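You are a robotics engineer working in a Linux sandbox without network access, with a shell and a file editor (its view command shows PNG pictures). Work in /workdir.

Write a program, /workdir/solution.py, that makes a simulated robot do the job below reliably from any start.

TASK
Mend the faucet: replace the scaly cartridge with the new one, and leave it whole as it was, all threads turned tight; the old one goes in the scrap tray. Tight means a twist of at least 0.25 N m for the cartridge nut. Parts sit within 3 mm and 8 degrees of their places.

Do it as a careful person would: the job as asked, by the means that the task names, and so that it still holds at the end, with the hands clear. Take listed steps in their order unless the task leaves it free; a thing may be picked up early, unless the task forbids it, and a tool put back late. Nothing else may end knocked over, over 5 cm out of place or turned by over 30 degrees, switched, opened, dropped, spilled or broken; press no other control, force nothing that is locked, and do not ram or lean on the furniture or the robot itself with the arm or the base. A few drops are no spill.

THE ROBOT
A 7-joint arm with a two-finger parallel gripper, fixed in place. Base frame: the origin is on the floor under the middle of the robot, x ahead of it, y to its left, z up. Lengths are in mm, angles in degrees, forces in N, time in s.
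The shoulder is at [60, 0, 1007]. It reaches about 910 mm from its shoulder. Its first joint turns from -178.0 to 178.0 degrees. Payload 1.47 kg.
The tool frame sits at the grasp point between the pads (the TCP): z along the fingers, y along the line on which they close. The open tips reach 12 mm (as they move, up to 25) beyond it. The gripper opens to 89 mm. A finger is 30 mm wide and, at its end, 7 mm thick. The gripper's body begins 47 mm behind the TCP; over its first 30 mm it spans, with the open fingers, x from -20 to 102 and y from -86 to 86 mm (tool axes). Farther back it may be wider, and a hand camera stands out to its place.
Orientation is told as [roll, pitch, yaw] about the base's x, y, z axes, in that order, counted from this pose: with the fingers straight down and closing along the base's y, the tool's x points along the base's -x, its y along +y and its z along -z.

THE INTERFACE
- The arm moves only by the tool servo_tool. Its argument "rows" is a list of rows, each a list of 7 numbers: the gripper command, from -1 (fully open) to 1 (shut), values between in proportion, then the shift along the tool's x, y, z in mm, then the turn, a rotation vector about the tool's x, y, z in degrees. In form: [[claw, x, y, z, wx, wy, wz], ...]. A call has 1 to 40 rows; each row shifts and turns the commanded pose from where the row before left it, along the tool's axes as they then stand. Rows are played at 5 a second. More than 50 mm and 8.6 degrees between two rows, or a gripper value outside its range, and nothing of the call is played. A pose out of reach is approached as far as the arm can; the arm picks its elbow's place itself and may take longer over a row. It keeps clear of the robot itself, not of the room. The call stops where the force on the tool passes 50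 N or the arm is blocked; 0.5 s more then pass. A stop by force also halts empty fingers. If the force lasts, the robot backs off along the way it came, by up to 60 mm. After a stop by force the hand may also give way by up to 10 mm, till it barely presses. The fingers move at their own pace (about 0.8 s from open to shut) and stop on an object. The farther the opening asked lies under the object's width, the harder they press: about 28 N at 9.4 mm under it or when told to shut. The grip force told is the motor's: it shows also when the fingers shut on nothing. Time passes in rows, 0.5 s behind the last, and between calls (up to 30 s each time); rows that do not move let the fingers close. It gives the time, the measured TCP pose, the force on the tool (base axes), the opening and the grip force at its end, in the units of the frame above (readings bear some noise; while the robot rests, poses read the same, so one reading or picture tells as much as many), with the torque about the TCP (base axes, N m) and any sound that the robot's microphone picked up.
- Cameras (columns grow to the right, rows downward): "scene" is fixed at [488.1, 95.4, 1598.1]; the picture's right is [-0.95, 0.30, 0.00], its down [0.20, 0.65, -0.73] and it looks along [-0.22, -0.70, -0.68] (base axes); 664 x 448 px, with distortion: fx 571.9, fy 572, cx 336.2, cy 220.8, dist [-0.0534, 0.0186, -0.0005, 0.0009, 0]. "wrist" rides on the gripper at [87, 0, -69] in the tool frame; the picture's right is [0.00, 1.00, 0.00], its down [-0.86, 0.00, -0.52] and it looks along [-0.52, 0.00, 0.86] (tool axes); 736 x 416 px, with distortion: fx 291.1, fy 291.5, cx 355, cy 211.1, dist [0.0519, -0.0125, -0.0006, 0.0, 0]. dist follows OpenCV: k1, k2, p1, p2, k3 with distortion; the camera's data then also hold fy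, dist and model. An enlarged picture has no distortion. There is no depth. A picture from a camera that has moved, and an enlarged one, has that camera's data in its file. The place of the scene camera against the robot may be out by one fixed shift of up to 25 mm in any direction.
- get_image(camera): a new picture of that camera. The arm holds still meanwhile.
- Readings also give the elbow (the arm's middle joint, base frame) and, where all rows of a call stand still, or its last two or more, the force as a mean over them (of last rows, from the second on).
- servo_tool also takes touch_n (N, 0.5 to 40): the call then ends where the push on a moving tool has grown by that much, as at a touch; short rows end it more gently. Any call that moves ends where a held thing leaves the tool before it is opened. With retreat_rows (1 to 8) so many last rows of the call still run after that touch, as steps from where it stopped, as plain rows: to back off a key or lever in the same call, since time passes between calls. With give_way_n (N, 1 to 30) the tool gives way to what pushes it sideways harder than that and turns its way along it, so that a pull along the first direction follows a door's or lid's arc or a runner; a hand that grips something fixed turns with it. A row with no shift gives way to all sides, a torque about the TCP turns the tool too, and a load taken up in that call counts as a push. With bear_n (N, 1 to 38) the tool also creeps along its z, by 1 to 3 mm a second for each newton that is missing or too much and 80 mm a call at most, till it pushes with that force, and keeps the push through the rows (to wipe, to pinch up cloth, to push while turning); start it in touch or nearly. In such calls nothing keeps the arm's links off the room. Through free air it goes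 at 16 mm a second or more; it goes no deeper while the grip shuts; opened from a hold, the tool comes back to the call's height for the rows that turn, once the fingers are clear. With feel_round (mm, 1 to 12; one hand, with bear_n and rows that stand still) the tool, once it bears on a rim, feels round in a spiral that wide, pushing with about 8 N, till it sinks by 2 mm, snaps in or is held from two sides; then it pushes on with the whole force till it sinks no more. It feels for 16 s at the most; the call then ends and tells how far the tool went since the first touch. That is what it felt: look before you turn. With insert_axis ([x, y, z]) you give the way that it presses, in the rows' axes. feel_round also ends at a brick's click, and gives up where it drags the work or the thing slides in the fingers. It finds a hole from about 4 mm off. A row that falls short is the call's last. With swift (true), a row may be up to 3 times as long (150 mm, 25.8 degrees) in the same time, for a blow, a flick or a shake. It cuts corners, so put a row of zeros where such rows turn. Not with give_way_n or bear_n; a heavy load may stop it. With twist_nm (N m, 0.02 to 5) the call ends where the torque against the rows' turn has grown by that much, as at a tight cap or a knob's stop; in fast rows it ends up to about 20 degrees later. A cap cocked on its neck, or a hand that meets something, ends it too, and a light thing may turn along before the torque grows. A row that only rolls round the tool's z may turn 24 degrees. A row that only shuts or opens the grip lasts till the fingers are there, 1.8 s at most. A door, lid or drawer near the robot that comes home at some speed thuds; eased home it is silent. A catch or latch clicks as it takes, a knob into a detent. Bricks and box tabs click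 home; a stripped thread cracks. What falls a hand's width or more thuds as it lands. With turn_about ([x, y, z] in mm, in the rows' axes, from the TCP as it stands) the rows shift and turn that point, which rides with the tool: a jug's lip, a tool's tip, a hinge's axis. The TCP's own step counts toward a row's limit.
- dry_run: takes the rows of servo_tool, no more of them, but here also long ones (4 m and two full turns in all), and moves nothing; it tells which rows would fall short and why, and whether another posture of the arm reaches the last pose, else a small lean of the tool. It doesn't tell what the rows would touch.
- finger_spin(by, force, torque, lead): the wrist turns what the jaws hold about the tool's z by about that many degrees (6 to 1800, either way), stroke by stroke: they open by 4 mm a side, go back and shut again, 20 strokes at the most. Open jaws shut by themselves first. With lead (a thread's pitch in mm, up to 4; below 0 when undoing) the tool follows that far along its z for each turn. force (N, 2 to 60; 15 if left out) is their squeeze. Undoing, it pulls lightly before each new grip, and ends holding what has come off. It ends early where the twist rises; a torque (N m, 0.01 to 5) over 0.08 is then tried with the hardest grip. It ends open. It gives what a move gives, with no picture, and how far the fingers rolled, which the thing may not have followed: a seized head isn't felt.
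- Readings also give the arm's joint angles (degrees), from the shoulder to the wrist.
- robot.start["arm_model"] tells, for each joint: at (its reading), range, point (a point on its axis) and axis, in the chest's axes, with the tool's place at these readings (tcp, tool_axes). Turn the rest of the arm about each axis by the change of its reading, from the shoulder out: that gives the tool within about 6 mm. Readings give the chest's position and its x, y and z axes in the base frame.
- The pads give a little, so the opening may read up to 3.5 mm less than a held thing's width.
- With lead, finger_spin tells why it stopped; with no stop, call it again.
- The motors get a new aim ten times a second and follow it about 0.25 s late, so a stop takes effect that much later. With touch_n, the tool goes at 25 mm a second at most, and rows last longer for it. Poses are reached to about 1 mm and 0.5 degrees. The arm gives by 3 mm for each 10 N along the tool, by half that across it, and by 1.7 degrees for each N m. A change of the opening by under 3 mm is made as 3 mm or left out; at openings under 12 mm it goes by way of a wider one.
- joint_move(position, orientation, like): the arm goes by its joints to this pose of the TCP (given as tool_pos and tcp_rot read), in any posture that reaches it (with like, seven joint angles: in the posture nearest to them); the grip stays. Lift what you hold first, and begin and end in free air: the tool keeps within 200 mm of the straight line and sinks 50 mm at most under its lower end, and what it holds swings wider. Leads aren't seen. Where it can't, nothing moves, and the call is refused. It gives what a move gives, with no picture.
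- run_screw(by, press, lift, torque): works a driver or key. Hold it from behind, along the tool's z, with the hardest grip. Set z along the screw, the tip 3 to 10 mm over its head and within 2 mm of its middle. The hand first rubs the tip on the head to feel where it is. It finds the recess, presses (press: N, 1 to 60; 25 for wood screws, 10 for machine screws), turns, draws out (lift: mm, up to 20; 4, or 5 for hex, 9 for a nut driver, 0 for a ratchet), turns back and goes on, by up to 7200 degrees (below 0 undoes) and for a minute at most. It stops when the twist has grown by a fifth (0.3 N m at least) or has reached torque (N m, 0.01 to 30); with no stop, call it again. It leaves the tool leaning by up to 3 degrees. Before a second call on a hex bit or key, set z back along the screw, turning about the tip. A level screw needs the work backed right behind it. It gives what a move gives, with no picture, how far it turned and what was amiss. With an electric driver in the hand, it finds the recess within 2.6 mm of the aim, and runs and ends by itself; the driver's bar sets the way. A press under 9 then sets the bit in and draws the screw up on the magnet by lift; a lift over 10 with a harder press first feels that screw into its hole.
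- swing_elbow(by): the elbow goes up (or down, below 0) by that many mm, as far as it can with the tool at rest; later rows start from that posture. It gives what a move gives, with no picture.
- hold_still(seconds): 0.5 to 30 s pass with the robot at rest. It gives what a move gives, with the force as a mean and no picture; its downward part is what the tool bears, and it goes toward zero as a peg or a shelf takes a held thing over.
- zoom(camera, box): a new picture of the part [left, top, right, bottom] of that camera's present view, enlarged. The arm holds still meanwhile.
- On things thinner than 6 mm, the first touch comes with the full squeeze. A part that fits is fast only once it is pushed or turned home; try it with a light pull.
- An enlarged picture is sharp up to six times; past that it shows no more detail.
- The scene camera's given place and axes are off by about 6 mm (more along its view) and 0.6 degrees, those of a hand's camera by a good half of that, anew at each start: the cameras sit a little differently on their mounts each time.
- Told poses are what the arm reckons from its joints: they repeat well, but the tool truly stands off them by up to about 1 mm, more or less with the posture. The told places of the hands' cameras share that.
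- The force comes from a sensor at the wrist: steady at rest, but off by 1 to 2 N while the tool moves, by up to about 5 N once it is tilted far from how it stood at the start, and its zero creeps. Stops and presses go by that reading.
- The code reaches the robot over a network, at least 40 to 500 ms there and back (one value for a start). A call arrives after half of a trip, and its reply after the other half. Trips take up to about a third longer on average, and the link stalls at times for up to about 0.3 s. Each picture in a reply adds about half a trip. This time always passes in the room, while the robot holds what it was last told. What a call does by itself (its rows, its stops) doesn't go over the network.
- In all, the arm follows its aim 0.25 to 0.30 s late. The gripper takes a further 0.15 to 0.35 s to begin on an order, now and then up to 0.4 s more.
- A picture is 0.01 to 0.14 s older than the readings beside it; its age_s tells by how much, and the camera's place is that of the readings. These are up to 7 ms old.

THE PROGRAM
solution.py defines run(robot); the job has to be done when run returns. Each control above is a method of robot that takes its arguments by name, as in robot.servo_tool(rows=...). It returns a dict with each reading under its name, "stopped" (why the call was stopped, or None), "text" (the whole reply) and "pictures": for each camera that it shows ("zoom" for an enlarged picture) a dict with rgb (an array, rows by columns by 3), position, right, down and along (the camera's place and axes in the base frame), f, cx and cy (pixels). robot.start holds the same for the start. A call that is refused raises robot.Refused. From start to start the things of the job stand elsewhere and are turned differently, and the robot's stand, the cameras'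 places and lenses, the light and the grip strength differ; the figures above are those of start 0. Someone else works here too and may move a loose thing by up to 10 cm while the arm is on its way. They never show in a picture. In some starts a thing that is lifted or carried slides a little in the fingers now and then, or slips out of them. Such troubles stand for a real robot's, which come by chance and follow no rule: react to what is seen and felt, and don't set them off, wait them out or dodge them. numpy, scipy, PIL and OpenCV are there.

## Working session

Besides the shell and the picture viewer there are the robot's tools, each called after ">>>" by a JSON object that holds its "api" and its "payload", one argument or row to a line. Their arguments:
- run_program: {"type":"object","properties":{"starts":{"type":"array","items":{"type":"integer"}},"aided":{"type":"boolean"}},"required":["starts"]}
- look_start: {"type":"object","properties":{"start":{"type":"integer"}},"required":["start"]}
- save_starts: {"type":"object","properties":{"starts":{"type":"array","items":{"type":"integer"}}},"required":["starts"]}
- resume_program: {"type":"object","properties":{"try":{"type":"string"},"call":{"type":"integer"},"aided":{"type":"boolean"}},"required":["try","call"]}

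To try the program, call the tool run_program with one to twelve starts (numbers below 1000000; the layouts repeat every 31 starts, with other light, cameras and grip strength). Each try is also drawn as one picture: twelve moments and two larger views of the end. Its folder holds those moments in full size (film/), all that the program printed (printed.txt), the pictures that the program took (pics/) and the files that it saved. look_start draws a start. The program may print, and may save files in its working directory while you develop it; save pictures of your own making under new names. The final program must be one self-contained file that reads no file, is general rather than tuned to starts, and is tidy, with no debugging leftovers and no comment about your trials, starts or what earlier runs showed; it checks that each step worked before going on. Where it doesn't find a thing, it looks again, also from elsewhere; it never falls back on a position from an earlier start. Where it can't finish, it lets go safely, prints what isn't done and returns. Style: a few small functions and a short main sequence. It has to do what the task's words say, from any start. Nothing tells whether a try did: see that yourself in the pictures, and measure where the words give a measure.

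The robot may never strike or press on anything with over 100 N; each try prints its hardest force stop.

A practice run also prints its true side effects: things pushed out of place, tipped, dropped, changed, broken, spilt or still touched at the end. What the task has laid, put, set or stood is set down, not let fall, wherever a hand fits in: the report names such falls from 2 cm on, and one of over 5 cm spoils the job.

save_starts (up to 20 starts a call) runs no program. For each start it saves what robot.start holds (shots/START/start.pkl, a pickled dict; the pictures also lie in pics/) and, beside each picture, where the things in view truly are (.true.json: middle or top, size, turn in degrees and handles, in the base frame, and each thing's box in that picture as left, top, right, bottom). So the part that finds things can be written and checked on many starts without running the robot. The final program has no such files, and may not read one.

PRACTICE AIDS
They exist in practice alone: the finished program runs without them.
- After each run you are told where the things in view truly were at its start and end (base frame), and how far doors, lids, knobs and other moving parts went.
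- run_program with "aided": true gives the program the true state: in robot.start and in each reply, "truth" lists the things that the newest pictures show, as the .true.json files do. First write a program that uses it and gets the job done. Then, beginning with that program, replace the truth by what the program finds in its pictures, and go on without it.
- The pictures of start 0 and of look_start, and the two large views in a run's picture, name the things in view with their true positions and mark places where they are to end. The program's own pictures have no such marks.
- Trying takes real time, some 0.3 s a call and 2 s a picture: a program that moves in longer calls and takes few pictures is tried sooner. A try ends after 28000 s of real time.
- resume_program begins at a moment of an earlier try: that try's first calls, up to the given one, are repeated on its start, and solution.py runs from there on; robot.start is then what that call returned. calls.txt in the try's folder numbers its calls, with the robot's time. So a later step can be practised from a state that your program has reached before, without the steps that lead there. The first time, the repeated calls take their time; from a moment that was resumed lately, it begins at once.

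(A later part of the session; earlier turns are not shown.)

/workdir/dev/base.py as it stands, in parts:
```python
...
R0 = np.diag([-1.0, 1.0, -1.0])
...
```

View /tmp/m1.png

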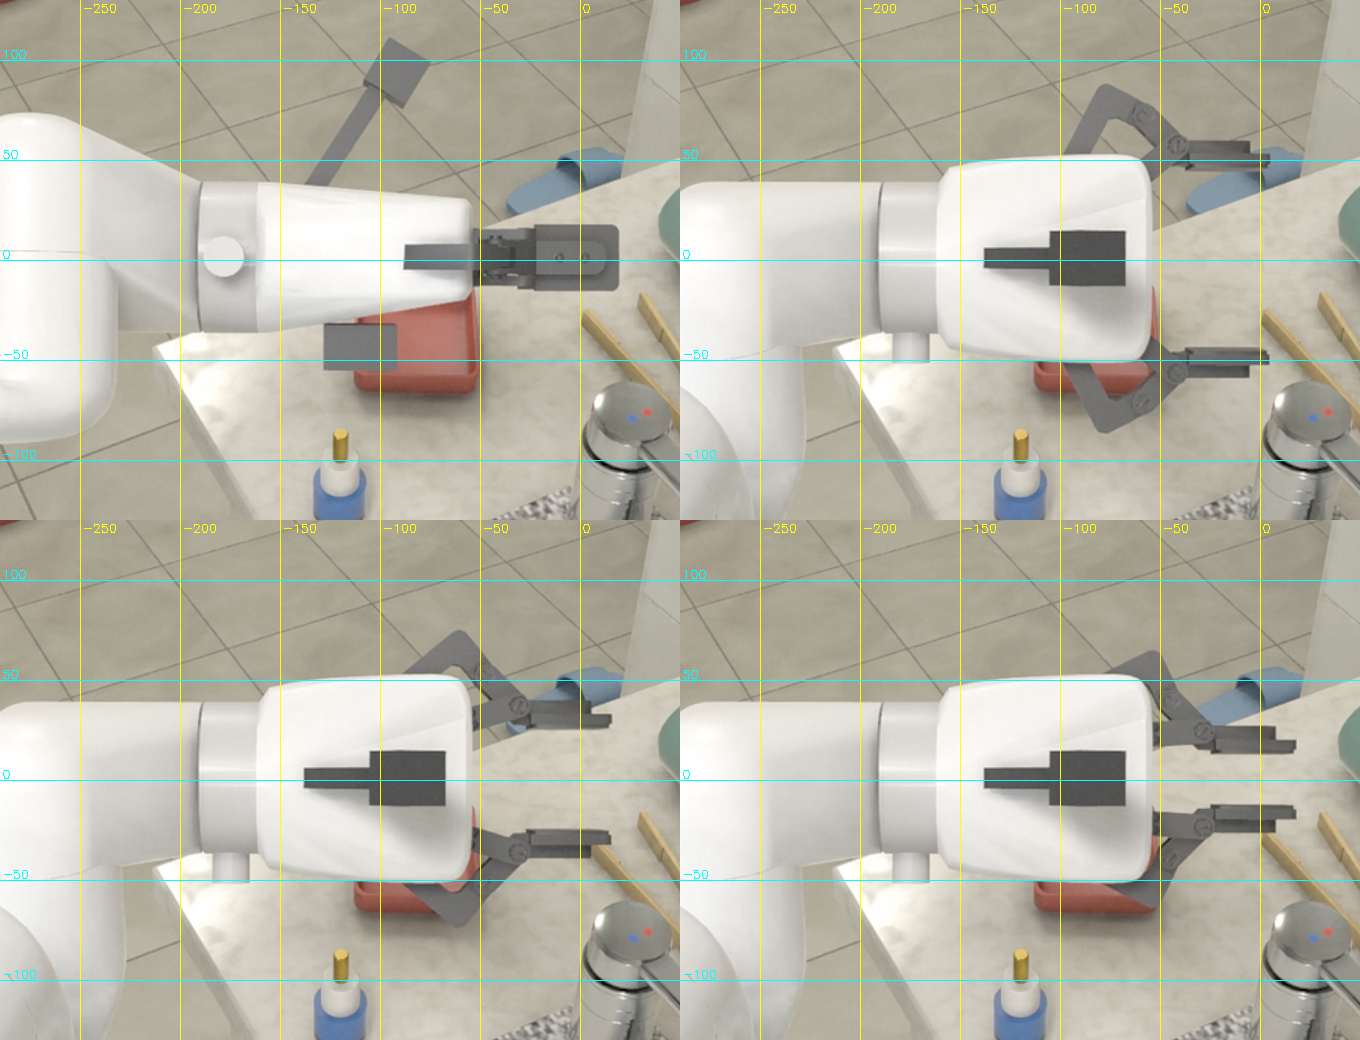

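View /tmp/m2.png

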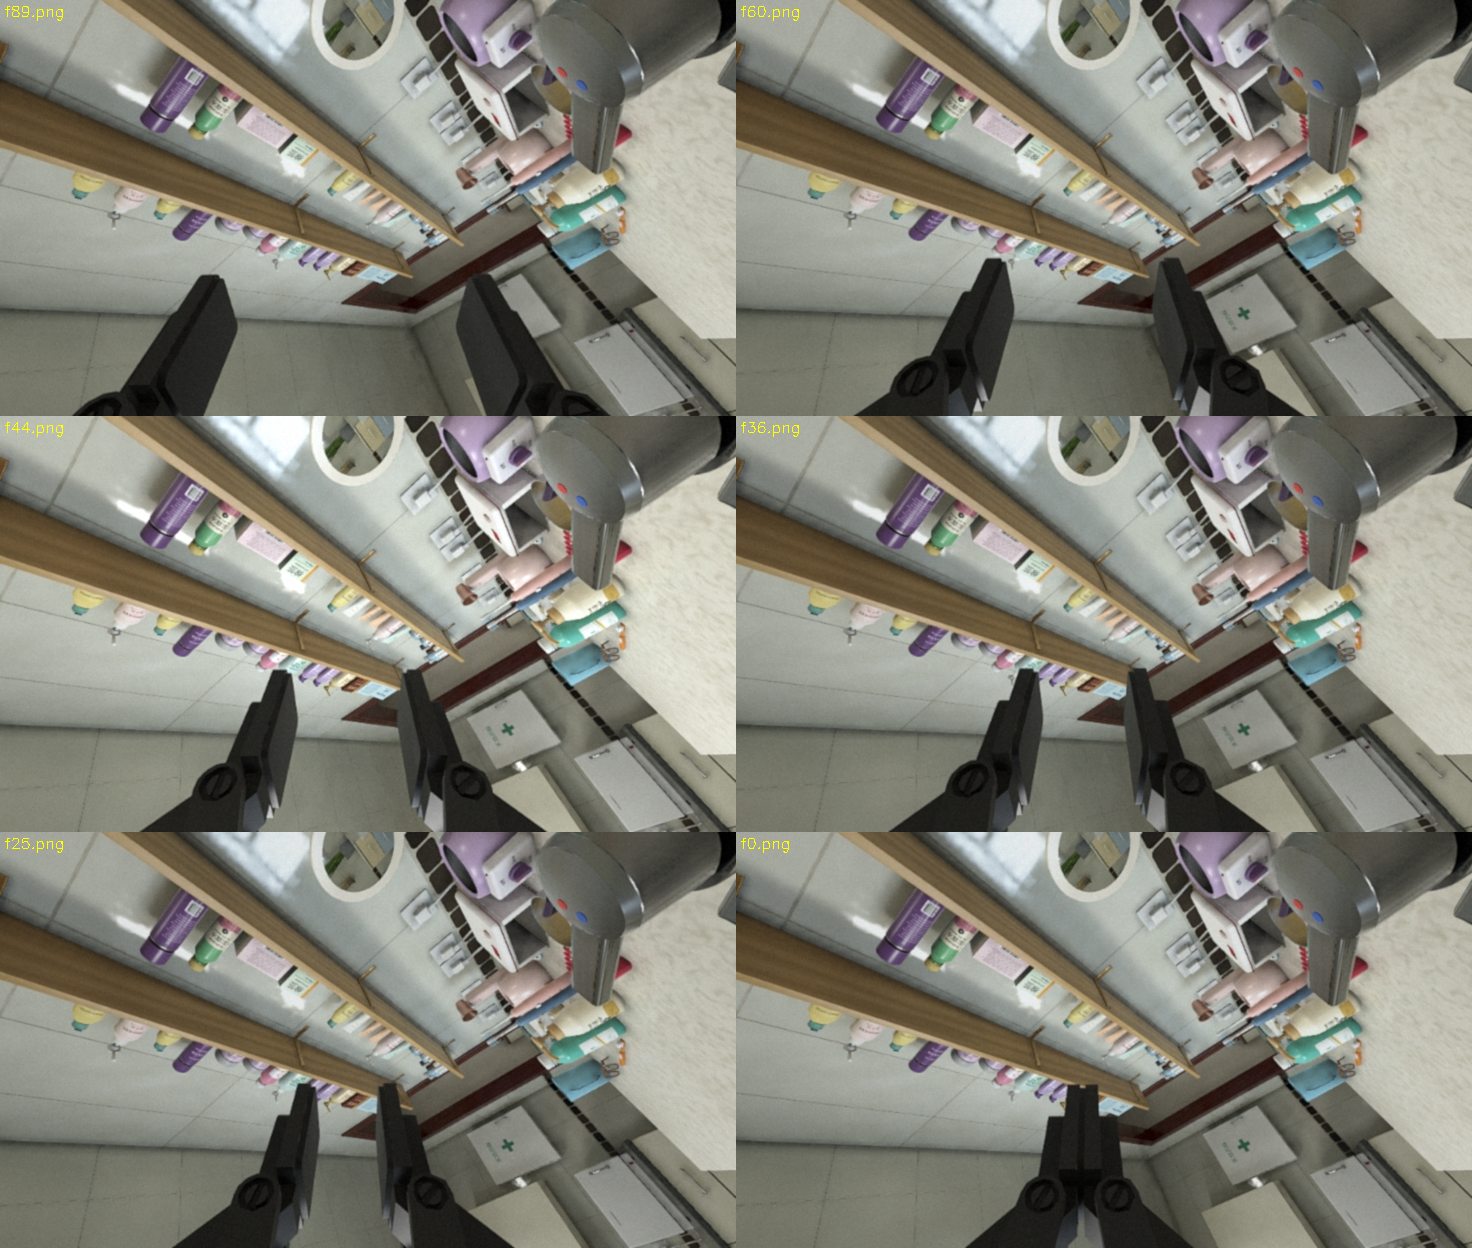

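```bash
cd /workdir; cat > /tmp/g.py <<'EOF'
import sys, json; sys.path.insert(0,'dev')
from base import *
def speckle(rgb):
    g=np.log(rgb.astype(np.float32).mean(2)+20)
    grain=np.abs(g-cv2.GaussianBlur(g,(0,0),2))
    grain=cv2.blur(grain,(5,5))
    grain=cv2.erode(grain,np.ones((9,9),np.uint8))
    return cv2.GaussianBlur(grain,(0,0),12)
for s in range(31):
    st=pickle.load(open(f'shots/{s}/start.pkl','rb'))
    c=st['pictures']['scene']; T=json.load(open(f'shots/{s}/pics/000_scene.true.json'))['things']
    F=[t for t in T if t['name']=='cover ring'][0]['centre']
    m=speckle(c['rgb']); y,x=np.unravel_index(m.argmax(),m.shape)
    m2=m.copy(); cv2.circle(m2,(int(x),int(y)),90,0,-1)
    ray=np.array(c['along'])+np.array(c['right'])*(x-c['cx'])/c['f']+np.array(c['down'])*(y-c['cy'])/c['f']
    P=c['position']+ray*(850-c['position'][2])/ray[2]
    w=st['pictures']['wrist']; R=Rot.from_euler('xyz',st['tcp_rot'],degrees=True).as_matrix()@R0
    print(s,np.round(P[:2]-F[:2]),round(float(m.max()/m2.max()),1),st['chest position'],st['tool_pos'],np.round(st['tcp_rot']),np.round(R.T@(np.array(w['position'])-st['tool_pos'])),np.round(R.T@w['along'],2),round(w['f']),w['rgb'].shape[:2],np.round(c['position']))
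EOF
python /tmp/g.py
```

```text
0 [23. 72.] 2.4 [0.1, -0.0, 1007.1] [140.6, -365.7, 1247.0] [0. 0. 0.] [ 87.   1. -69.] [-0.52 -0.    0.86] 291 (416, 736) [ 488.   95. 1598.]
1 [49. 80.] 1.3 [0.0, 0.1, 1007.0] [74.7, -448.9, 1176.4] [0. 0. 0.] [ 87.  -1. -69.] [-0.52 -0.    0.86] 291 (416, 736) [ 663.   75. 1531.]
2 [ 25. -49.] 1.4 [-0.1, -0.0, 1007.2] [306.3, -346.9, 1163.7] [0. 0. 0.] [ 88.  -0. -69.] [-0.52  0.    0.86] 291 (416, 736) [ 644. -876. 1582.]
3 [66. -5.] 2.2 [0.1, -0.0, 1006.9] [216.2, -387.2, 1169.7] [0. 0. 0.] [ 87.  -1. -69.] [-0.52 -0.    0.86] 291 (416, 736) [ 830. -494. 1606.]
4 [39. 48.] 2.2 [-0.0, -0.0, 1007.0] [118.8, -372.9, 1234.2] [0. 0. 0.] [ 87.   1. -69.] [-0.52  0.    0.86] 291 (416, 736) [ 480.  231. 1459.]
5 [49. 87.] 1.6 [0.2, -0.1, 1007.0] [390.2, -247.9, 1208.5] [ 0.  0. -0.] [ 86.  -1. -68.] [-0.52 -0.    0.86] 291 (416, 736) [ 642.  198. 1412.]
6 [48. 61.] 3.2 [0.1, 0.0, 1006.9] [278.5, -373.6, 1160.7] [0. 0. 0.] [ 87.  -1. -69.] [-0.52 -0.    0.86] 291 (416, 736) [ 357.  112. 1633.]
7 [44. 32.] 1.8 [-0.1, -0.1, 1006.9] [287.7, -217.1, 1203.6] [-0. -0.  0.] [ 86.   1. -69.] [-0.52  0.    0.86] 291 (416, 736) [ 874. -479. 1458.]
8 [35. 32.] 2.3 [-0.3, -0.1, 1007.0] [93.9, -402.7, 1218.7] [0. 0. 0.] [ 87.   1. -69.] [-0.52 -0.    0.86] 291 (416, 736) [1078. -431. 1780.]
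9 [41. 28.] 2.2 [-0.1, -0.1, 1006.9] [107.8, -403.4, 1217.6] [ 0. -0.  0.] [ 86.   0. -69.] [-0.52 -0.    0.86] 291 (416, 736) [ 715. -599. 1654.]
10 [21. 76.] 3.0 [-0.1, 0.1, 1007.0] [316.9, 45.0, 1206.8] [ 0.  0. -0.] [ 86.  -0. -68.] [-0.52  0.    0.85] 291 (416, 736) [ 511.  278. 1624.]
11 [32. 79.] 1.9 [0.0, 0.0, 1007.0] [318.6, -296.0, 1184.9] [0. 0. 0.] [ 85.  -1. -68.] [-0.52 -0.    0.86] 291 (416, 736) [ 604.  103. 1541.]
12 [37. 62.] 2.1 [0.1, 0.0, 1007.0] [43.6, -365.4, 1206.6] [0. 0. 0.] [ 87.  -1. -69.] [-0.52  0.    0.86] 291 (416, 736) [ 456.   84. 1643.]
13 [37. 58.] 1.3 [-0.1, 0.1, 1006.8] [-30.5, -390.1, 1211.1] [0. 0. 0.] [ 88.  -0. -69.] [-0.52  0.    0.86] 291 (416, 736) [ 422.  173. 1441.]
14 [52. 92.] 2.0 [0.1, 0.1, 1007.0] [133.6, -368.0, 1200.7] [0. 0. 0.] [ 86.  -1. -68.] [-0.52 -0.    0.86] 291 (416, 736) [ 549.  160. 1599.]
15 [31. 56.] 2.0 [-0.0, 0.1, 1007.1] [241.5, -336.4, 1191.5] [0. 0. 0.] [ 88.   1. -69.] [-0.52 -0.    0.86] 291 (416, 736) [ 547.  105. 1550.]
16 [45. 76.] 1.4 [0.1, -0.0, 1007.1] [7.8, -391.4, 1219.2] [0. 0. 0.] [ 86.  -1. -69.] [-0.52  0.    0.86] 291 (416, 736) [ 543.  200. 1489.]
17 [45. 55.] 3.0 [-0.0, -0.0, 1007.1] [354.1, -166.5, 1242.3] [0. 0. 0.] [ 87.  -1. -69.] [-0.52  0.    0.86] 291 (416, 736) [ 471.  162. 1582.]
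18 [33. 67.] 1.8 [-0.1, 0.1, 1007.0] [290.6, -215.9, 1228.2] [0. 0. 0.] [ 88.  -0. -69.] [-0.52 -0.    0.86] 291 (416, 736) [ 530.  135. 1477.]
19 [36.  6.] 1.4 [0.1, 0.0, 1007.0] [192.6, -301.5, 1183.6] [0. 0. 0.] [ 88.  -0. -69.] [-0.52  0.    0.86] 291 (416, 736) [ 970. -327. 1465.]
20 [60. 15.] 1.8 [-0.0, -0.1, 1006.9] [233.5, -360.0, 1171.4] [ 0.  0. -0.] [ 87.  -1. -69.] [-0.52  0.    0.86] 291 (416, 736) [ 864. -529. 1575.]
21 [51.  1.] 1.8 [0.1, 0.0, 1007.0] [384.7, -74.1, 1232.4] [ 0. -0.  0.] [ 88.   1. -69.] [-0.52  0.    0.86] 291 (416, 736) [ 629. -604. 1697.]
22 [36. 48.] 2.2 [-0.1, -0.1, 1007.0] [126.3, -421.9, 1157.1] [0. 0. 0.] [ 88.  -0. -68.] [-0.52 -0.    0.86] 291 (416, 736) [ 380.  180. 1500.]
23 [76.  1.] 1.8 [0.0, 0.1, 1006.9] [389.2, -39.8, 1188.9] [-0.  0. -0.] [ 87.  -1. -69.] [-0.52 -0.    0.86] 291 (416, 736) [ 785. -628. 1654.]
24 [62. 76.] 1.5 [0.1, 0.0, 1007.0] [455.6, -82.7, 1192.6] [0. 0. 0.] [ 87.  -1. -69.] [-0.52 -0.    0.86] 291 (416, 736) [ 757.  239. 1448.]
25 [ -791. -3846.] 1.0 [-0.0, 0.1, 1006.8] [99.5, -304.7, 1253.6] [0. 0. 0.] [ 87.   1. -68.] [-0.52  0.    0.86] 291 (416, 736) [ 374.  207. 1464.]
26 [22. 91.] 1.8 [0.1, -0.1, 1006.9] [339.0, -187.1, 1190.8] [0. 0. 0.] [ 86.   1. -69.] [-0.52  0.    0.86] 291 (416, 736) [ 378.  282. 1488.]
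27 [36. 73.] 3.0 [-0.0, 0.2, 1007.2] [78.2, -310.7, 1251.6] [0. 0. 0.] [ 86.   0. -69.] [-0.52  0.    0.86] 291 (416, 736) [ 269.  192. 1589.]
28 [33. 56.] 2.4 [-0.0, 0.1, 1007.0] [35.0, -391.9, 1237.7] [-0.  0.  0.] [ 86.  -1. -68.] [-0.52  0.    0.86] 291 (416, 736) [ 466.  250. 1933.]
29 [47.  1.] 1.8 [-0.2, -0.0, 1007.0] [300.1, -203.9, 1183.6] [0. 0. 0.] [ 88.  -0. -69.] [-0.52 -0.    0.86] 291 (416, 736) [ 797. -532. 1625.]
30 [60. 43.] 1.5 [-0.1, 0.0, 1007.0] [338.6, -135.6, 1252.8] [0. 0. 0.] [ 87.   0. -68.] [-0.52 -0.    0.86] 291 (416, 736) [ 928. -433. 1523.]
```

```bash
cd /workdir; mkdir -p src; cat > src/a_core.py <<'EOF'
import cv2
import numpy as np
from scipy.optimize import least_squares
from scipy.spatial.transform import Rotation

# Lengths are in mm, angles in degrees. A pose is a 4 x 4 matrix in the base frame.
UP = np.array([0.0, 0.0, 1.0])
FINGERS_DOWN = np.diag([-1.0, 1.0, -1.0, 1.0])
SHOULDER = np.array([60.0, 0.0, 1007.0])


class Trouble(Exception):
    """A step did not work out and may be tried again."""


# ---------------------------------------------------------------- geometry

def shift(x=0.0, y=0.0, z=0.0):
    pose = np.eye(4)
    pose[:3, 3] = x, y, z
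    return pose


def turn(roll=0.0, pitch=0.0, yaw=0.0):
    pose = np.eye(4)
    pose[:3, :3] = Rotation.from_euler('xyz', [roll, pitch, yaw], degrees=True).as_matrix()
    return pose


def twist(vector):
    """The pose given by a shift and a rotation vector."""
    pose = shift(*vector[:3])
    pose[:3, :3] = Rotation.from_rotvec(vector[3:], degrees=True).as_matrix()
    return pose


def inv(pose):
    return np.linalg.inv(pose)


def apply(pose, points):
    return points @ pose[:3, :3].T + pose[:3, 3]


def place(pose):
    return pose[:3, 3].copy()


def unit(vectors):
    return vectors / (np.linalg.norm(vectors, axis=-1, keepdims=True) + 1e-9)


def heading(vector):
    return np.degrees(np.arctan2(vector[1], vector[0]))


def wrap(angle, period=360.0):
    return (angle + period / 2) % period - period / 2


def bearing(point):
    return heading(point - SHOULDER)


def tool_at(point, swing=0.0, lean=0.0):
    """A tool pose. At swing 0 the camera is on the side away from the base; lean raises that side."""
    return shift(*point) @ turn(0, lean, bearing(point) + 180 + swing) @ FINGERS_DOWN


def stretch(tool):
    """By how much a tool pose lies beyond the arm's comfortable reach."""
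    wrist = place(tool) - 247 * tool[:3, 2] - SHOULDER
    along = wrist @ tool[:3, 2]
    return np.hypot(along, np.sqrt(max(wrist @ wrist - along ** 2, 0)) - 76) - 636


def within_reach(tool):
    """The tool pose, with the fingers leaning outward as far as it takes to reach it."""
    point, side = place(tool), turn(yaw=bearing(place(tool)))[:3, 1]
    for angle in range(0, 60, 2):
        leaning = shift(*point) @ twist([0, 0, 0, *(-angle * side)]) @ shift(*-point) @ tool
        if stretch(leaning) <= 0:
            return leaning
    raise Trouble('a place is out of reach')


def angles_of(tool, swing=0.0):
    """Roll, pitch and yaw, with the yaw unwrapped to lie nearest to the given swing of the wrist."""
    angles = Rotation.from_matrix((tool @ FINGERS_DOWN)[:3, :3]).as_euler('xyz', degrees=True)
    middle = bearing(place(tool)) + 180 + swing
    angles[2] = middle + wrap(angles[2] - middle)
    return angles


def tool_from(state):
    return shift(*state[:3]) @ turn(*state[3:]) @ FINGERS_DOWN


def finger_reach(opening):
    return np.interp(opening, [24, 35, 44, 50, 58, 70, 89], [24.7, 24.2, 23.2, 22.6, 21, 18, 12])


EOF
cat > src/b_arm.py <<'EOF'
# ---------------------------------------------------------------- arm

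class Arm:
    """Moves the tool along poses and keeps the newest readings."""

    def __init__(self, robot):
        self.robot, self.claw, self.mount = robot, -1.0, np.eye(4)
        self.note(robot.start)
        self.wide = robot.start['pictures']['wrist']
        self.camera = inv(self.tool) @ camera_pose(self.wide)

    def note(self, reply, aim=None):
        self.reply, self.opening = reply, reply['gripper_width']
        self.tool = tool_from([*reply['tool_pos'], *reply['tcp_rot']])
        self.aim = self.tool if aim is None else aim
        return reply

    def state(self):
        return np.r_[place(self.aim), angles_of(self.aim, -self.reply['joint angles'][6])]

    def rows(self, poses, step):
        rows, start, last = [], self.state(), self.aim
        for pose in poses:
            goal = np.r_[place(pose), angles_of(pose)]
            change = goal - start
            count = int(max(np.linalg.norm(change[:3]) / step, np.linalg.norm(change[3:]) / 8)) + 1
            for k in range(1, count + 1):
                now = tool_from(start + change * k / count)
                row = inv(last) @ now
                spin = Rotation.from_matrix(row[:3, :3]).as_rotvec(degrees=True)
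                rows.append([self.claw, *place(row).tolist(), *spin.tolist()])
                last = now
            start = goal
        return rows

    def move(self, *poses, step=30.0, **options):
        """Goes through the poses; tells why it stopped early, if it did."""
        rows = self.rows(poses, step) + [[self.claw] + [0.0] * 6]
        for k in range(0, len(rows), 40):
            reply = self.note(self.robot.servo_tool(rows=rows[k:k + 40], **options), poses[-1])
            if reply['stopped'] or 'out of reach' in reply['text']:
                self.aim = self.tool
                return reply['stopped'] or 'out of reach'
        return None

    def grip(self, opening):
        self.claw = float(np.clip(1 - 2 * opening / 89, -1, 1))
        self.note(self.robot.servo_tool(rows=[[self.claw] + [0.0] * 6]), self.aim)

    def look(self, point=None, radius=None):
        """A picture of the hand camera: all of it, or the surroundings of a point, enlarged."""
        if point is None:
            picture = self.robot.get_image(camera='wrist')['pictures']['wrist']
        else:
            size = np.array(self.wide['rgb'].shape[1::-1], float)
            local = apply(inv(self.tool @ self.mount @ self.camera), point)
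            middle = self.wide['f'] * local[:2] / local[2] + (self.wide['cx'], self.wide['cy'])
            half = size / 2 * np.clip(self.wide['f'] * radius / abs(local[2]) / (size[1] / 2), 1 / 6, 0.9)
            middle = np.clip(middle, half, size - half)
            box = np.r_[middle - half, middle + half].round().astype(int).tolist()
            picture = self.robot.zoom(camera='wrist', box=box)['pictures']['zoom']
        return View(picture, self.tool, self.opening, self.mount)


EOF
cat > src/c_view.py <<'EOF'
# ---------------------------------------------------------------- pictures

def camera_pose(picture):
    pose = shift(*picture['position'])
    pose[:3, :3] = np.c_[picture['right'], picture['down'], picture['along']]
    return pose


class View:
    """An undistorted picture with its camera; mount corrects the hand camera's seat on the tool."""

    def __init__(self, picture, tool=np.eye(4), opening=None, mount=np.eye(4)):
        self.focal = np.array([picture['f'], picture.get('fy') or picture['f']])
        self.middle = np.array([picture['cx'], picture['cy']])
        self.rgb = np.ascontiguousarray(picture['rgb'])
        if picture.get('dist') is not None:
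            lens = np.r_[np.c_[np.diag(self.focal), self.middle], [[0, 0, 1]]]
            self.rgb = cv2.undistort(self.rgb, lens, np.array(picture['dist'], float))
        self.tool, self.opening, self.told = tool, opening, inv(tool) @ camera_pose(picture)
        self.remount(mount)

    def remount(self, mount):
        self.pose = self.tool @ mount @ self.told
        self.eye, self.inverse = place(self.pose), inv(self.pose)

    def project(self, points):
        local = apply(self.inverse, points)
        return self.focal * local[..., :2] / np.maximum(local[..., 2:], 1.0) + self.middle

    def rays(self, pixels):
        flat = (pixels - self.middle) / self.focal
        return unit(np.concatenate([flat, np.ones_like(flat[..., :1])], -1) @ self.pose[:3, :3].T)

    def on_level(self, pixels, z):
        rays = self.rays(pixels)
        return self.eye + rays * (z - self.eye[2]) / np.minimum(rays[..., 2:], -1e-3)

    def scale(self, point):
        """Pixels per mm at a point."""
        return self.focal[0] / max(apply(self.inverse, point)[2], 1.0)

    def pixels(self):
        return np.dstack(np.meshgrid(*map(np.arange, self.rgb.shape[1::-1])))

    def coloured(self, name):
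        red, green, blue = cv2.GaussianBlur(self.rgb, (0, 0), 0.8).astype(np.float32).transpose(2, 0, 1) + 10
        if name == 'red':
            return (red > 1.55 * green) & (red > 1.55 * blue) & (green < 1.3 * blue) & (blue < 1.2 * green)
        if name == 'blue':
            return (blue > 1.4 * red) & (blue > 1.15 * green)
        return (green > 1.35 * blue) & (red > 1.08 * green) & (red < 1.7 * green)

    def blobs(self, colour):
        """The middles and areas of the patches of a colour."""
        _, _, stats, middles = cv2.connectedComponentsWithStats(self.coloured(colour).astype(np.uint8))
        return list(zip(middles[1:], stats[1:, cv2.CC_STAT_AREA]))


EOF
cat > src/d_survey.py <<'EOF'
# ---------------------------------------------------------------- survey

def speckled_spots(view, level):
    """The places within reach that look most like granite, if they lie at that level; best first."""
    grey = np.log(view.rgb.mean(axis=2, dtype=np.float32) + 20)
    grain = cv2.blur(np.abs(grey - cv2.GaussianBlur(grey, (0, 0), 2)), (5, 5))
    grain = cv2.GaussianBlur(cv2.erode(grain, np.ones((9, 9), np.uint8)), (0, 0), 12)
    points = view.on_level(view.pixels(), level)
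    grain[np.linalg.norm(points - SHOULDER, axis=2) > 850] = 0
    while grain.max() > 0:
        spot = points[np.unravel_index(grain.argmax(), grain.shape)]
        grain[np.linalg.norm(points - spot, axis=2) < 150] = 0
        yield spot


def find_dots(view, near):
    """The pixels of the red and the blue dot on the handle, or None."""
    size, expected = 5 * view.scale(near), view.project(near)
    round_ones = [[blob for blob in view.blobs(colour) if 0.1 < blob[1] / size ** 2 < 2.5]
                  for colour in ('red', 'blue')]
    pairs = [np.array([red, blue]) for red, a in round_ones[0] for blue, b in round_ones[1]
             if 0.5 < a / b < 2 and 1.1 < np.linalg.norm(red - blue) / (a * b) ** 0.25 < 3.6]
    return min(pairs, key=lambda pair: np.linalg.norm(pair[0] - expected), default=None)


def calibrate(sightings, guess):
    """The dots' places and the hand camera's true seat that fit all sightings, and the misfit in mm."""
    def misfit(values):
        errors = []
        for view, pixels in sightings:
            view.remount(twist(values[6:]))
            errors.append((view.project(values[:6].reshape(2, 3)) - pixels) / view.scale(guess))
        return np.r_[np.ravel(errors), 0.2 * values[6:] / [3, 3, 3, 0.4, 0.4, 0.4]]

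    fit = least_squares(misfit, np.r_[guess, guess, np.zeros(6)], loss='soft_l1', f_scale=0.5)
    return fit.x[:6].reshape(2, 3), twist(fit.x[6:]), np.abs(misfit(fit.x)[:-6]).mean()


def sight_handle(arm, slab):
    """Looks at a slab from high up, from several sides; gives the rough place of the dots on the handle."""
    guess, sightings = slab + 150 * UP, []
    for swing in (0, -70, 70, -35, 35):
        point = guess + 130 * UP + turn(yaw=bearing(guess) + swing)[:3, 0] * -30
        arm.move(within_reach(tool_at(point, swing, 10)))
        view = arm.look()
        pixels = find_dots(view, guess)
        if pixels is not None:
            sightings.append((view, pixels))
        if len(sightings) >= 2:
            dots, _, error = calibrate(sightings[-2:], guess)
            if error < 2 and 6 < np.linalg.norm(dots[0] - dots[1]) < 14:
                return dots.mean(axis=0)
    return None


def survey(arm):
    """Finds the handle and calibrates the hand camera on it. Gives its dots and views of the counter."""
    scene = View(arm.robot.start['pictures']['scene'])
    for slab in speckled_spots(scene, SHOULDER[2] - 150):
        high = within_reach(tool_at(slab + 340 * UP, 0, 20))
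        side = bearing(slab)
        arm.note(arm.robot.joint_move(position=place(high).tolist(), orientation=wrap(angles_of(high)).tolist(),
                                      like=[side, 10, 0, 90, 0, 60, 0]))
        top = sight_handle(arm, slab)
        if top is not None:
            break
    else:
        raise Trouble('the faucet was not found')
    sightings, views = [], []
    for swing, height, lean in ((135, 45, 0), (90, 100, 0), (45, 45, 0), (0, 70, 30), (0, 100, 0),
                                (-45, 45, 0), (-90, 100, 0), (-135, 45, 0)):
        arm.move(within_reach(tool_at(top + height * UP, swing, lean)))
        views.append(arm.look())
        close = arm.look(top, 35)
        pixels = find_dots(close, top)
        if pixels is not None:
            sightings.append((close, pixels))
    dots, arm.mount, error = calibrate(sightings, top)
    if len(sightings) < 4 or error > 1:
        raise Trouble('the hand camera could not be calibrated')
    for view in views:
        view.remount(arm.mount)
    return dots, views


EOF
cat > dev/spy.py <<'EOF'


# ======================= development only =======================
import pickle as _pickle
TRUTH = {}
class Spy:
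    """Wraps the robot: keeps the truth and counts calls."""
    def __init__(s, robot):
        s._r = robot; s.start = robot.start; s.Refused = robot.Refused; s.n = 0; s.clock = 0
        s._truth(robot.start)
    def _truth(s, rep):
        s.fresh = {t['name']: t for t in rep.get('truth', [])}
        TRUTH.update(s.fresh)
    def __getattr__(s, name):
        f = getattr(s._r, name)
        def g(**kw):
            s.n += 1
            rep = f(**kw); s.clock = rep.get('clock', s.clock)
            if 'truth' in rep: s._truth(rep)
            if rep.get('pictures'): s.picture = list(rep['pictures'].values())[-1]
            return rep
        return g
_look = Arm.look
def _spy_look(s, point=None, radius=None):
    v = _look(s, point, radius)
    v.n = s.robot.n
    d = dict(s.robot.picture); d['rgb'] = cv2.imencode('.png', d['rgb'])[1]
    _pickle.dump(dict(picture=d, tool=s.tool, opening=s.opening, mount=s.mount, truth=s.robot.fresh, tag=getattr(s, 'tag', ''), point=point), open(f'v{s.robot.n:03d}.pkl', 'wb'))
    return v
Arm.look = _spy_look
np.set_printoptions(precision=2, suppress=True, linewidth=200)
def tw(T): return np.r_[place(T), Rotation.from_matrix(T[:3, :3]).as_rotvec(degrees=True)]
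EOF
cat > dev/t1.py <<'EOF'
_cal = calibrate
def calibrate(s, g):
    r = _cal(s, g); print('cal', len(s), r[0].ravel(), tw(r[1]), round(r[2], 2)); return r
def run(robot):
    arm = Arm(Spy(robot))
    dots, views = survey(arm)
    F = np.array(TRUTH['cover ring']['centre'])
    d = apply(inv(shift(*F[:2], 0) @ turn(yaw=45)), dots); print('dots rel', d.ravel(), 't', arm.robot.clock, arm.reply['joint angles'])
    spot = apply(shift(*F[:2], 0) @ turn(yaw=45), np.array([170, 90, 0.]))
    arm.move(within_reach(tool_at(spot + 1050 * UP, 0))); arm.grip(0)
    errs = []
    for z in (950, 930, 920, 915, 910, 905):
        T = tool_at(spot + z * UP, 0); arm.move(T, step=10); errs.append(tw(inv(T) @ arm.tool))
    for k in range(3):
        T = T @ shift(0.6, 0.6, 0); arm.move(T, step=10); errs.append(tw(inv(T) @ arm.tool))
    if 0: print(np.array(errs))
    print('bias', np.mean(errs, 0), 'sd', np.std(errs, 0))
    arm.move(tool_at(spot + 860 * UP, 0))
    print(arm.move(tool_at(spot + 830 * UP, 0), step=2, touch_n=3)[:20], place(arm.tool), arm.reply['ft_force'])
    arm.move(tool_at(spot + 900 * UP, 0))
EOF
cat src/a_core.py src/c_view.py src/b_arm.py src/d_survey.py dev/spy.py dev/t1.py > solution.py; python -c "import solution"
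```

```text
(no output)
```

>>> {"api": "run_program", "payload": {
  "starts": [0,1,2,13,16,19,24,25],
  "aided": true
}}

```text
start 0: the program ran to its end; ended at 54 s after 43 calls; force stops 0; side effects: none; picture: runs/020_start0/film.png
truly, at the start (base frame, mm): new cartridge middle [335.0, -475.0, 860.0], turned -81.0 degrees; faucet handle middle [529.0, -440.0, 983.0], turned -135.0 degrees; cover ring middle [506.0, -463.0, 960.0], turned -135.0 degrees; mixer scrap top [344.0, -638.0, 824.0], turned -106.0 degrees
truly, at the end (base frame, mm): new cartridge middle [335.0, -475.0, 860.0], turned -81.0 degrees; faucet handle middle [529.0, -440.0, 983.0], turned -135.0 degrees; cover ring middle [506.0, -463.0, 960.0], turned -135.0 degrees; spare faucet body middle [526.0, -443.0, 886.0], turned -135.0 degrees; lipstick cap middle [686.0, -502.0, 871.0], turned -135.0 degrees; lipstick middle [686.0, -502.0, 853.0], turned -135.0 degrees; makeup sponge middle [746.0, -463.0, 834.0]; towel tongs middle [542.0, -620.0, 828.0], turned -135.0 degrees; wax pot middle [861.0, -397.0, 864.0], turned -155.0 degrees; right bench drawer middle [539.0, -536.0, 669.0], slid to 0.0 (shut 0.0, open 400.0); sprung arm of the tongs middle [551.0, -649.0, 828.0], turned to 12.0 degrees (shut 0.0, open 12.0); face cream lid middle [820.0, -566.0, 866.0], turned -135.0 degrees; face cream jar middle [820.0, -566.0, 844.0], turned -135.0 degrees; scrap tray middle [344.0, -638.0, 831.0], turned -106.0 degrees; straightener arm middle [759.0, -681.0, 872.0], turned to -9.0 degrees (shut -9.0, open 0.0)
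truly, parts that move: sprung arm of the tongs turns from 0 (shut) to 12 (open) degrees: 12 at the start, 12 to 12 on the way, 12 at the end; straightener arm turns from -9 (shut) to 0 (open) degrees: -9 at the start, -9 to -9 on the way, -9 at the end; right bench drawer slides from 0 (shut) to 400 (open) mm: 0 at the start, 0 to 0 on the way, 0 at the end
cal 2 [ 514.84 -456.26 1009.44  508.2  -449.7  1009.11] [-0.2   3.77 -0.04 -0.14 -0.01  0.01] 0.0
cal 7 [ 514.09 -461.07  994.58  507.02 -454.03  994.58] [ 2.16  3.45  1.25 -0.22  0.18  0.09] 0.07
dots rel [  7.08  -4.36 994.58   7.06   5.63 994.58] t 30.1 [-35.4, 40.4, -20.7, 46.9, 13.1, 94.3, 129.8]
bias [-0.17  0.79  1.52 -0.    0.2   0.16] sd [0.26 0.29 0.19 0.   0.   0.03]
stopped in row 10: t [ 562.2 -279.7  844. ] [0.0, -0.2, 0.7]

start 1: the program ran to its end; ended at 67 s after 43 calls; force stops 0; side effects: none; picture: runs/020_start1/film.png
truly, at the start (base frame, mm): new cartridge middle [481.0, -329.0, 860.0], turned -175.0 degrees; faucet handle middle [599.0, -369.0, 983.0], turned -135.0 degrees; cover ring middle [576.0, -392.0, 960.0], turned -135.0 degrees; mixer scrap top [410.0, -525.0, 824.0], turned -78.0 degrees
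truly, at the end (base frame, mm): new cartridge middle [481.0, -329.0, 860.0], turned -175.0 degrees; faucet handle middle [599.0, -369.0, 983.0], turned -135.0 degrees; cover ring middle [576.0, -392.0, 960.0], turned -135.0 degrees; spare faucet body middle [597.0, -372.0, 886.0], turned -135.0 degrees; lipstick cap middle [757.0, -431.0, 871.0], turned -135.0 degrees; lipstick middle [757.0, -431.0, 853.0], turned -135.0 degrees; makeup sponge middle [817.0, -392.0, 834.0]; towel tongs middle [613.0, -549.0, 828.0], turned -135.0 degrees; right bench drawer middle [610.0, -465.0, 669.0], slid to 0.0 (shut 0.0, open 400.0); sprung arm of the tongs middle [622.0, -578.0, 828.0], turned to 12.0 degrees (shut 0.0, open 12.0); straightener arm middle [830.0, -610.0, 872.0], turned to -9.0 degrees (shut -9.0, open 0.0)
truly, parts that move: sprung arm of the tongs turns from 0 (shut) to 12 (open) degrees: 12 at the start, 12 to 12 on the way, 12 at the end; straightener arm turns from -9 (shut) to 0 (open) degrees: -9 at the start, -9 to -9 on the way, -9 at the end; right bench drawer slides from 0 (shut) to 400 (open) mm: 0 at the start, 0 to 0 on the way, 0 at the end; hair dryer switch slides from 0 (shut) to 18 (open) mm: 0 at the start, 0 to 0 on the way, 0 at the end
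cal 2 [ 582.28 -395.84  983.74  574.81 -388.64  983.1 ] [-0.11  0.83 -0.08 -0.04 -0.    0.  ] 0.01
cal 7 [ 584.19 -391.86  995.4   577.13 -384.82  995.36] [-1.37  1.24 -2.86  0.28 -0.07  0.17] 0.11
dots rel [  5.89  -5.69 995.4    5.88   4.28 995.36] t 38.2 [-25.8, 42.8, -24.2, 47.9, 16.2, 91.7, 129.0]
bias [ 0.9   0.22  0.03 -0.1   0.2   0.12] sd [0.19 0.22 0.15 0.   0.   0.  ]
stopped in row 11: t [ 633.6 -209.   844.5] [-0.3, -0.5, 0.6]

start 2: the program crashed; ended at 39 s after 23 calls; force stops 0; side effects: none; picture: runs/020_start2/film.png
truly, at the start (base frame, mm): new cartridge middle [354.0, -535.0, 860.0], turned 24.0 degrees; faucet handle middle [493.0, -475.0, 983.0], turned -135.0 degrees; cover ring middle [470.0, -498.0, 960.0], turned -135.0 degrees; mixer scrap top [265.0, -652.0, 824.0], turned -62.0 degrees; spare faucet body middle [491.0, -478.0, 886.0], turned -135.0 degrees
truly, at the end (base frame, mm): new cartridge middle [354.0, -535.0, 860.0], turned 24.0 degrees; faucet handle middle [493.0, -475.0, 983.0], turned -135.0 degrees; cover ring middle [470.0, -498.0, 960.0], turned -135.0 degrees; mixer scrap top [265.0, -652.0, 824.0], turned -62.0 degrees
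truly, parts that move: sprung arm of the tongs turns from 0 (shut) to 12 (open) degrees: 12 at the start, 12 to 12 on the way, 12 at the end; straightener arm turns from -9 (shut) to 0 (open) degrees: -9 at the start, -9 to -9 on the way, -9 at the end; hair dryer switch slides from 0 (shut) to 18 (open) mm: 0 at the start, 0 to 0 on the way, 0 at the end; makeup mirror head turns from 0 (shut) to 35 (open) degrees: -0 at the start, -0 to -0 on the way, -0 at the end
Traceback (most recent call last):
  File "solution.py", line 347, in run
    dots, views = survey(arm)
                  ~~~~~~^^^^^
  File "solution.py", line 286, in survey
    arm.note(arm.robot.joint_move(position=place(high).tolist(), orientation=wrap(angles_of(high)).tolist(),
             ~~~~~~~~~~~~~~~~~~~~^^^^^^^^^^^^^^^^^^^^^^^^^^^^^^^^^^^^^^^^^^^^^^^^^^^^^^^^^^^^^^^^^^^^^^^^^^^
  File "solution.py", line 327, in g
    rep = f(**kw); s.clock = rep.get('clock', s.clock)
Refused: it found no way there; nothing moved

start 13: the program crashed; ended at 38 s after 29 calls; force stops 0; side effects: none; picture: runs/020_start13/film.png
truly, at the start (base frame, mm): new cartridge middle [238.0, -427.0, 860.0], turned 94.0 degrees; faucet handle middle [387.0, -440.0, 983.0], turned -135.0 degrees; cover ring middle [364.0, -463.0, 960.0], turned -135.0 degrees; mixer scrap top [175.0, -551.0, 824.0], turned -110.0 degrees
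truly, at the end (base frame, mm): new cartridge middle [238.0, -427.0, 860.0], turned 94.0 degrees; faucet handle middle [387.0, -440.0, 983.0], turned -135.0 degrees; cover ring middle [364.0, -463.0, 960.0], turned -135.0 degrees; mixer scrap top [175.0, -551.0, 824.0], turned -110.0 degrees; spare faucet body middle [385.0, -443.0, 886.0], turned -135.0 degrees; lipstick cap middle [545.0, -502.0, 871.0], turned -135.0 degrees; lipstick middle [545.0, -502.0, 853.0], turned -135.0 degrees; towel tongs middle [401.0, -620.0, 828.0], turned -135.0 degrees; sprung arm of the tongs middle [410.0, -649.0, 828.0], turned to 12.0 degrees (shut 0.0, open 12.0); scrap tray middle [175.0, -551.0, 831.0], turned -110.0 degrees; makeup sponge middle [605.0, -463.0, 834.0]; face cream lid middle [679.0, -566.0, 866.0], turned -135.0 degrees; straightener arm middle [618.0, -681.0, 872.0], turned to -9.0 degrees (shut -9.0, open 0.0); hair dryer middle [479.0, -791.0, 853.0], turned -135.0 degrees; face cream jar middle [679.0, -566.0, 844.0], turned -135.0 degrees; right bench drawer middle [398.0, -536.0, 669.0], slid to 0.0 (shut 0.0, open 400.0)
truly, parts that move: sprung arm of the tongs turns from 0 (shut) to 12 (open) degrees: 12 at the start, 12 to 12 on the way, 12 at the end; straightener arm turns from -9 (shut) to 0 (open) degrees: -9 at the start, -9 to -9 on the way, -9 at the end; right bench drawer slides from 0 (shut) to 400 (open) mm: 0 at the start, 0 to 0 on the way, 0 at the end
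cal 2 [ 374.02 -455.84 1018.24  367.56 -449.51 1018.33] [-0.51 -4.93 -0.1   0.16 -0.02 -0.01] 0.0
cal 8 [  255.87 -1295.53   133.99  -210.05  -617.63   266.72] [-220.22 -519.25   67.53    6.47    8.15   -1.07] 1.06
Traceback (most recent call last):
  File "solution.py", line 347, in run
    dots, views = survey(arm)
                  ~~~~~~^^^^^
  File "solution.py", line 304, in survey
    raise Trouble('the hand camera could not be calibrated')
<run_path>.Trouble: the hand camera could not be calibrated

start 16: the program ran to its end; ended at 68 s after 43 calls; force stops 0; side effects: none; picture: runs/020_start16/film.png
truly, at the start (base frame, mm): new cartridge middle [389.0, -489.0, 860.0], turned 119.0 degrees; faucet handle middle [529.0, -440.0, 983.0], turned -135.0 degrees; cover ring middle [506.0, -463.0, 960.0], turned -135.0 degrees; mixer scrap top [367.0, -667.0, 824.0], turned -122.0 degrees
truly, at the end (base frame, mm): new cartridge middle [389.0, -489.0, 860.0], turned 119.0 degrees; faucet handle middle [529.0, -440.0, 983.0], turned -135.0 degrees; cover ring middle [506.0, -463.0, 960.0], turned -135.0 degrees; spare faucet body middle [526.0, -443.0, 886.0], turned -135.0 degrees; lipstick cap middle [686.0, -502.0, 871.0], turned -135.0 degrees; lipstick middle [686.0, -502.0, 853.0], turned -135.0 degrees; makeup sponge middle [746.0, -463.0, 834.0]; towel tongs middle [542.0, -620.0, 828.0], turned -135.0 degrees; right bench drawer middle [539.0, -536.0, 669.0], slid to 0.0 (shut 0.0, open 400.0); sprung arm of the tongs middle [551.0, -649.0, 828.0], turned to 12.0 degrees (shut 0.0, open 12.0); scrap tray middle [367.0, -667.0, 831.0], turned -122.0 degrees; straightener arm middle [759.0, -681.0, 872.0], turned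 to -9.0 degrees (shut -9.0, open 0.0)
truly, parts that move: sprung arm of the tongs turns from 0 (shut) to 12 (open) degrees: 12 at the start, 12 to 12 on the way, 12 at the end; straightener arm turns from -9 (shut) to 0 (open) degrees: -9 at the start, -9 to -9 on the way, -9 at the end; right bench drawer slides from 0 (shut) to 400 (open) mm: 0 at the start, 0 to 0 on the way, 0 at the end; hair dryer switch slides from 0 (shut) to 18 (open) mm: 0 at the start, 0 to 0 on the way, 0 at the end
cal 2 [ 514.5  -461.5  1000.66  507.78 -454.26 1002.06] [-0.06 -1.88  0.03  0.08 -0.   -0.01] 0.01
cal 7 [ 515.3  -461.89  993.58  508.06 -454.74  993.62] [-0.31 -2.38  6.74 -0.11 -0.03 -0.07] 0.08
dots rel [  7.36  -5.79 993.58   7.3    4.39 993.62] t 39.1 [-35.8, 41.7, -21.0, 45.9, 13.9, 94.5, 130.0]
bias [ 0.31 -0.45  0.62  0.    0.    0.05] sd [0.26 0.27 0.09 0.   0.   0.  ]
stopped in row 11: t [ 563.1 -279.2  844.2] [-0.4, -0.2, 0.5]

start 19: the program crashed; ended at 21 s after 12 calls; force stops 0; side effects: none; picture: runs/020_start19/film.png
truly, at the start (base frame, mm): new cartridge middle [429.0, -394.0, 860.0], turned 110.0 degrees; faucet handle middle [564.0, -405.0, 983.0], turned -135.0 degrees; cover ring middle [541.0, -428.0, 960.0], turned -135.0 degrees; mixer scrap top [339.0, -541.0, 824.0], turned -154.0 degrees
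truly, at the end (base frame, mm): new cartridge middle [429.0, -394.0, 860.0], turned 110.0 degrees; faucet handle middle [564.0, -405.0, 983.0], turned -135.0 degrees; cover ring middle [541.0, -428.0, 960.0], turned -135.0 degrees; mixer scrap top [339.0, -541.0, 824.0], turned -154.0 degrees; spare faucet body middle [561.0, -407.0, 886.0], turned -135.0 degrees; lipstick cap middle [721.0, -467.0, 871.0], turned -135.0 degrees; towel tongs middle [578.0, -585.0, 828.0], turned -135.0 degrees; sprung arm of the tongs middle [586.0, -614.0, 828.0], turned to 12.0 degrees (shut 0.0, open 12.0); lipstick middle [721.0, -467.0, 853.0], turned -135.0 degrees; scrap tray middle [339.0, -541.0, 831.0], turned -154.0 degrees; hair dryer middle [656.0, -756.0, 853.0], turned -135.0 degrees; hair dryer switch middle [624.0, -797.0, 872.0], slid to 0.0 (shut 0.0, open 18.0)
truly, parts that move: sprung arm of the tongs turns from 0 (shut) to 12 (open) degrees: 12 at the start, 12 to 12 on the way, 12 at the end; straightener arm turns from -9 (shut) to 0 (open) degrees: -9 at the start, -9 to -9 on the way, -9 at the end; hair dryer switch slides from 0 (shut) to 18 (open) mm: 0 at the start, 0 to 0 on the way, 0 at the end; makeup mirror head turns from 0 (shut) to 35 (open) degrees: -0 at the start, -0 to -0 on the way, -0 at the end
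Traceback (most recent call last):
  File "solution.py", line 347, in run
    dots, views = survey(arm)
                  ~~~~~~^^^^^
  File "solution.py", line 286, in survey
    arm.note(arm.robot.joint_move(position=place(high).tolist(), orientation=wrap(angles_of(high)).tolist(),
             ~~~~~~~~~~~~~~~~~~~~^^^^^^^^^^^^^^^^^^^^^^^^^^^^^^^^^^^^^^^^^^^^^^^^^^^^^^^^^^^^^^^^^^^^^^^^^^^
  File "solution.py", line 327, in g
    rep = f(**kw); s.clock = rep.get('clock', s.clock)
Refused: it found no way there; nothing moved

start 24: the program ran to its end; ended at 66 s after 43 calls; force stops 0; side effects: none; picture: runs/020_start24/film.png
truly, at the start (base frame, mm): new cartridge middle [340.0, -317.0, 860.0], turned -80.0 degrees; faucet handle middle [458.0, -369.0, 983.0], turned -135.0 degrees; cover ring middle [435.0, -392.0, 960.0], turned -135.0 degrees; mixer scrap top [298.0, -448.0, 824.0], turned 27.0 degrees
truly, at the end (base frame, mm): new cartridge middle [340.0, -317.0, 860.0], turned -80.0 degrees; faucet handle middle [458.0, -369.0, 983.0], turned -135.0 degrees; cover ring middle [435.0, -392.0, 960.0], turned -135.0 degrees; spare faucet body middle [455.0, -372.0, 886.0], turned -135.0 degrees; lipstick cap middle [615.0, -431.0, 871.0], turned -135.0 degrees; lipstick middle [615.0, -431.0, 853.0], turned -135.0 degrees; makeup sponge middle [675.0, -392.0, 834.0]; scrap tray middle [298.0, -448.0, 831.0], turned 27.0 degrees; towel tongs middle [472.0, -549.0, 828.0], turned -135.0 degrees; right bench drawer middle [469.0, -465.0, 669.0], slid to 0.0 (shut 0.0, open 400.0); sprung arm of the tongs middle [480.0, -578.0, 828.0], turned to 12.0 degrees (shut 0.0, open 12.0); face cream lid middle [750.0, -495.0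, 866.0], turned -135.0 degrees; face cream jar middle [750.0, -495.0, 844.0], turned -135.0 degrees; straightener arm middle [688.0, -610.0, 872.0], turned to -9.0 degrees (shut -9.0, open 0.0)
truly, parts that move: sprung arm of the tongs turns from 0 (shut) to 12 (open) degrees: 12 at the start, 12 to 12 on the way, 12 at the end; straightener arm turns from -9 (shut) to 0 (open) degrees: -9 at the start, -9 to -9 on the way, -9 at the end; right bench drawer slides from 0 (shut) to 400 (open) mm: 0 at the start, 0 to 0 on the way, 0 at the end
cal 2 [ 443.79 -391.2   999.    436.85 -384.24  999.57] [-0.    0.72  0.01 -0.02  0.01  0.  ] 0.03
cal 6 [ 442.77 -392.13  995.64  435.75 -385.13  995.56] [0.75 0.77 1.36 0.02 0.04 0.64] 0.1
dots rel [  5.4   -5.59 995.64   5.39   4.33 995.56] t 38.0 [-31.3, 13.4, -16.5, 88.1, 3.9, 79.2, 132.5]
bias [ 0.08 -0.68 -0.77 -0.    0.18  0.05] sd [0.31 0.2  0.17 0.   0.04 0.  ]
stopped in row 11: t [ 492.7 -207.2  844.1] [-0.1, -0.1, 0.1]

start 25: the program ran to its end; ended at 60 s after 43 calls; force stops 0; side effects: none; picture: runs/020_start25/film.png
truly, at the start (base frame, mm): new cartridge middle [311.0, -531.0, 860.0], turned 117.0 degrees; faucet handle middle [458.0, -440.0, 983.0], turned -135.0 degrees; cover ring middle [435.0, -463.0, 960.0], turned -135.0 degrees; mixer scrap top [263.0, -637.0, 824.0], turned -142.0 degrees
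truly, at the end (base frame, mm): new cartridge middle [311.0, -531.0, 860.0], turned 117.0 degrees; faucet handle middle [458.0, -440.0, 983.0], turned -135.0 degrees; cover ring middle [435.0, -463.0, 960.0], turned -135.0 degrees; mixer scrap top [263.0, -637.0, 824.0], turned -142.0 degrees; spare faucet body middle [455.0, -443.0, 886.0], turned -135.0 degrees; lipstick cap middle [615.0, -502.0, 871.0], turned -135.0 degrees; lipstick middle [615.0, -502.0, 853.0], turned -135.0 degrees; makeup sponge middle [675.0, -463.0, 834.0]; towel tongs middle [472.0, -620.0, 828.0], turned -135.0 degrees; wax pot middle [790.0, -398.0, 864.0], turned -155.0 degrees; right bench drawer middle [469.0, -536.0, 669.0], slid to 0.0 (shut 0.0, open 400.0); sprung arm of the tongs middle [480.0, -649.0, 828.0], turned to 12.0 degrees (shut 0.0, open 12.0); face cream lid middle [750.0, -566.0, 866.0], turned -135.0 degrees; face cream jar middle [750.0, -566.0, 844.0], turned -135.0 degrees; scrap tray middle [263.0, -637.0, 831.0], turned -142.0 degrees; straightener arm middle [688.0, -681.0, 872.0], turned to -9.0 degrees (shut -9.0, open 0.0)
truly, parts that move: sprung arm of the tongs turns from 0 (shut) to 12 (open) degrees: 12 at the start, 12 to 12 on the way, 12 at the end; straightener arm turns from -9 (shut) to 0 (open) degrees: -9 at the start, -9 to -9 on the way, -9 at the end; right bench drawer slides from 0 (shut) to 400 (open) mm: 0 at the start, 0 to 0 on the way, 0 at the end
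cal 2 [ 443.29 -460.63  996.65  436.28 -453.73  996.72] [ 0.    0.66  0.01 -0.02  0.    0.  ] 0.03
cal 7 [ 443.39 -460.95  996.23  436.35 -453.99  996.16] [-0.01  0.61 -0.22  0.1   0.01  0.02] 0.08
dots rel [  7.39  -4.48 996.23   7.32   5.42 996.16] t 33.5 [-43.0, 24.9, -10.3, 72.1, 4.4, 83.3, 132.6]
bias [ 1.67  0.91  0.13 -0.    0.5   0.3 ] sd [0.3  0.36 0.09 0.   0.   0.  ]
stopped in row 10: t [ 493.1 -280.9  844.5] [-0.9, 0.2, 1.0]
```

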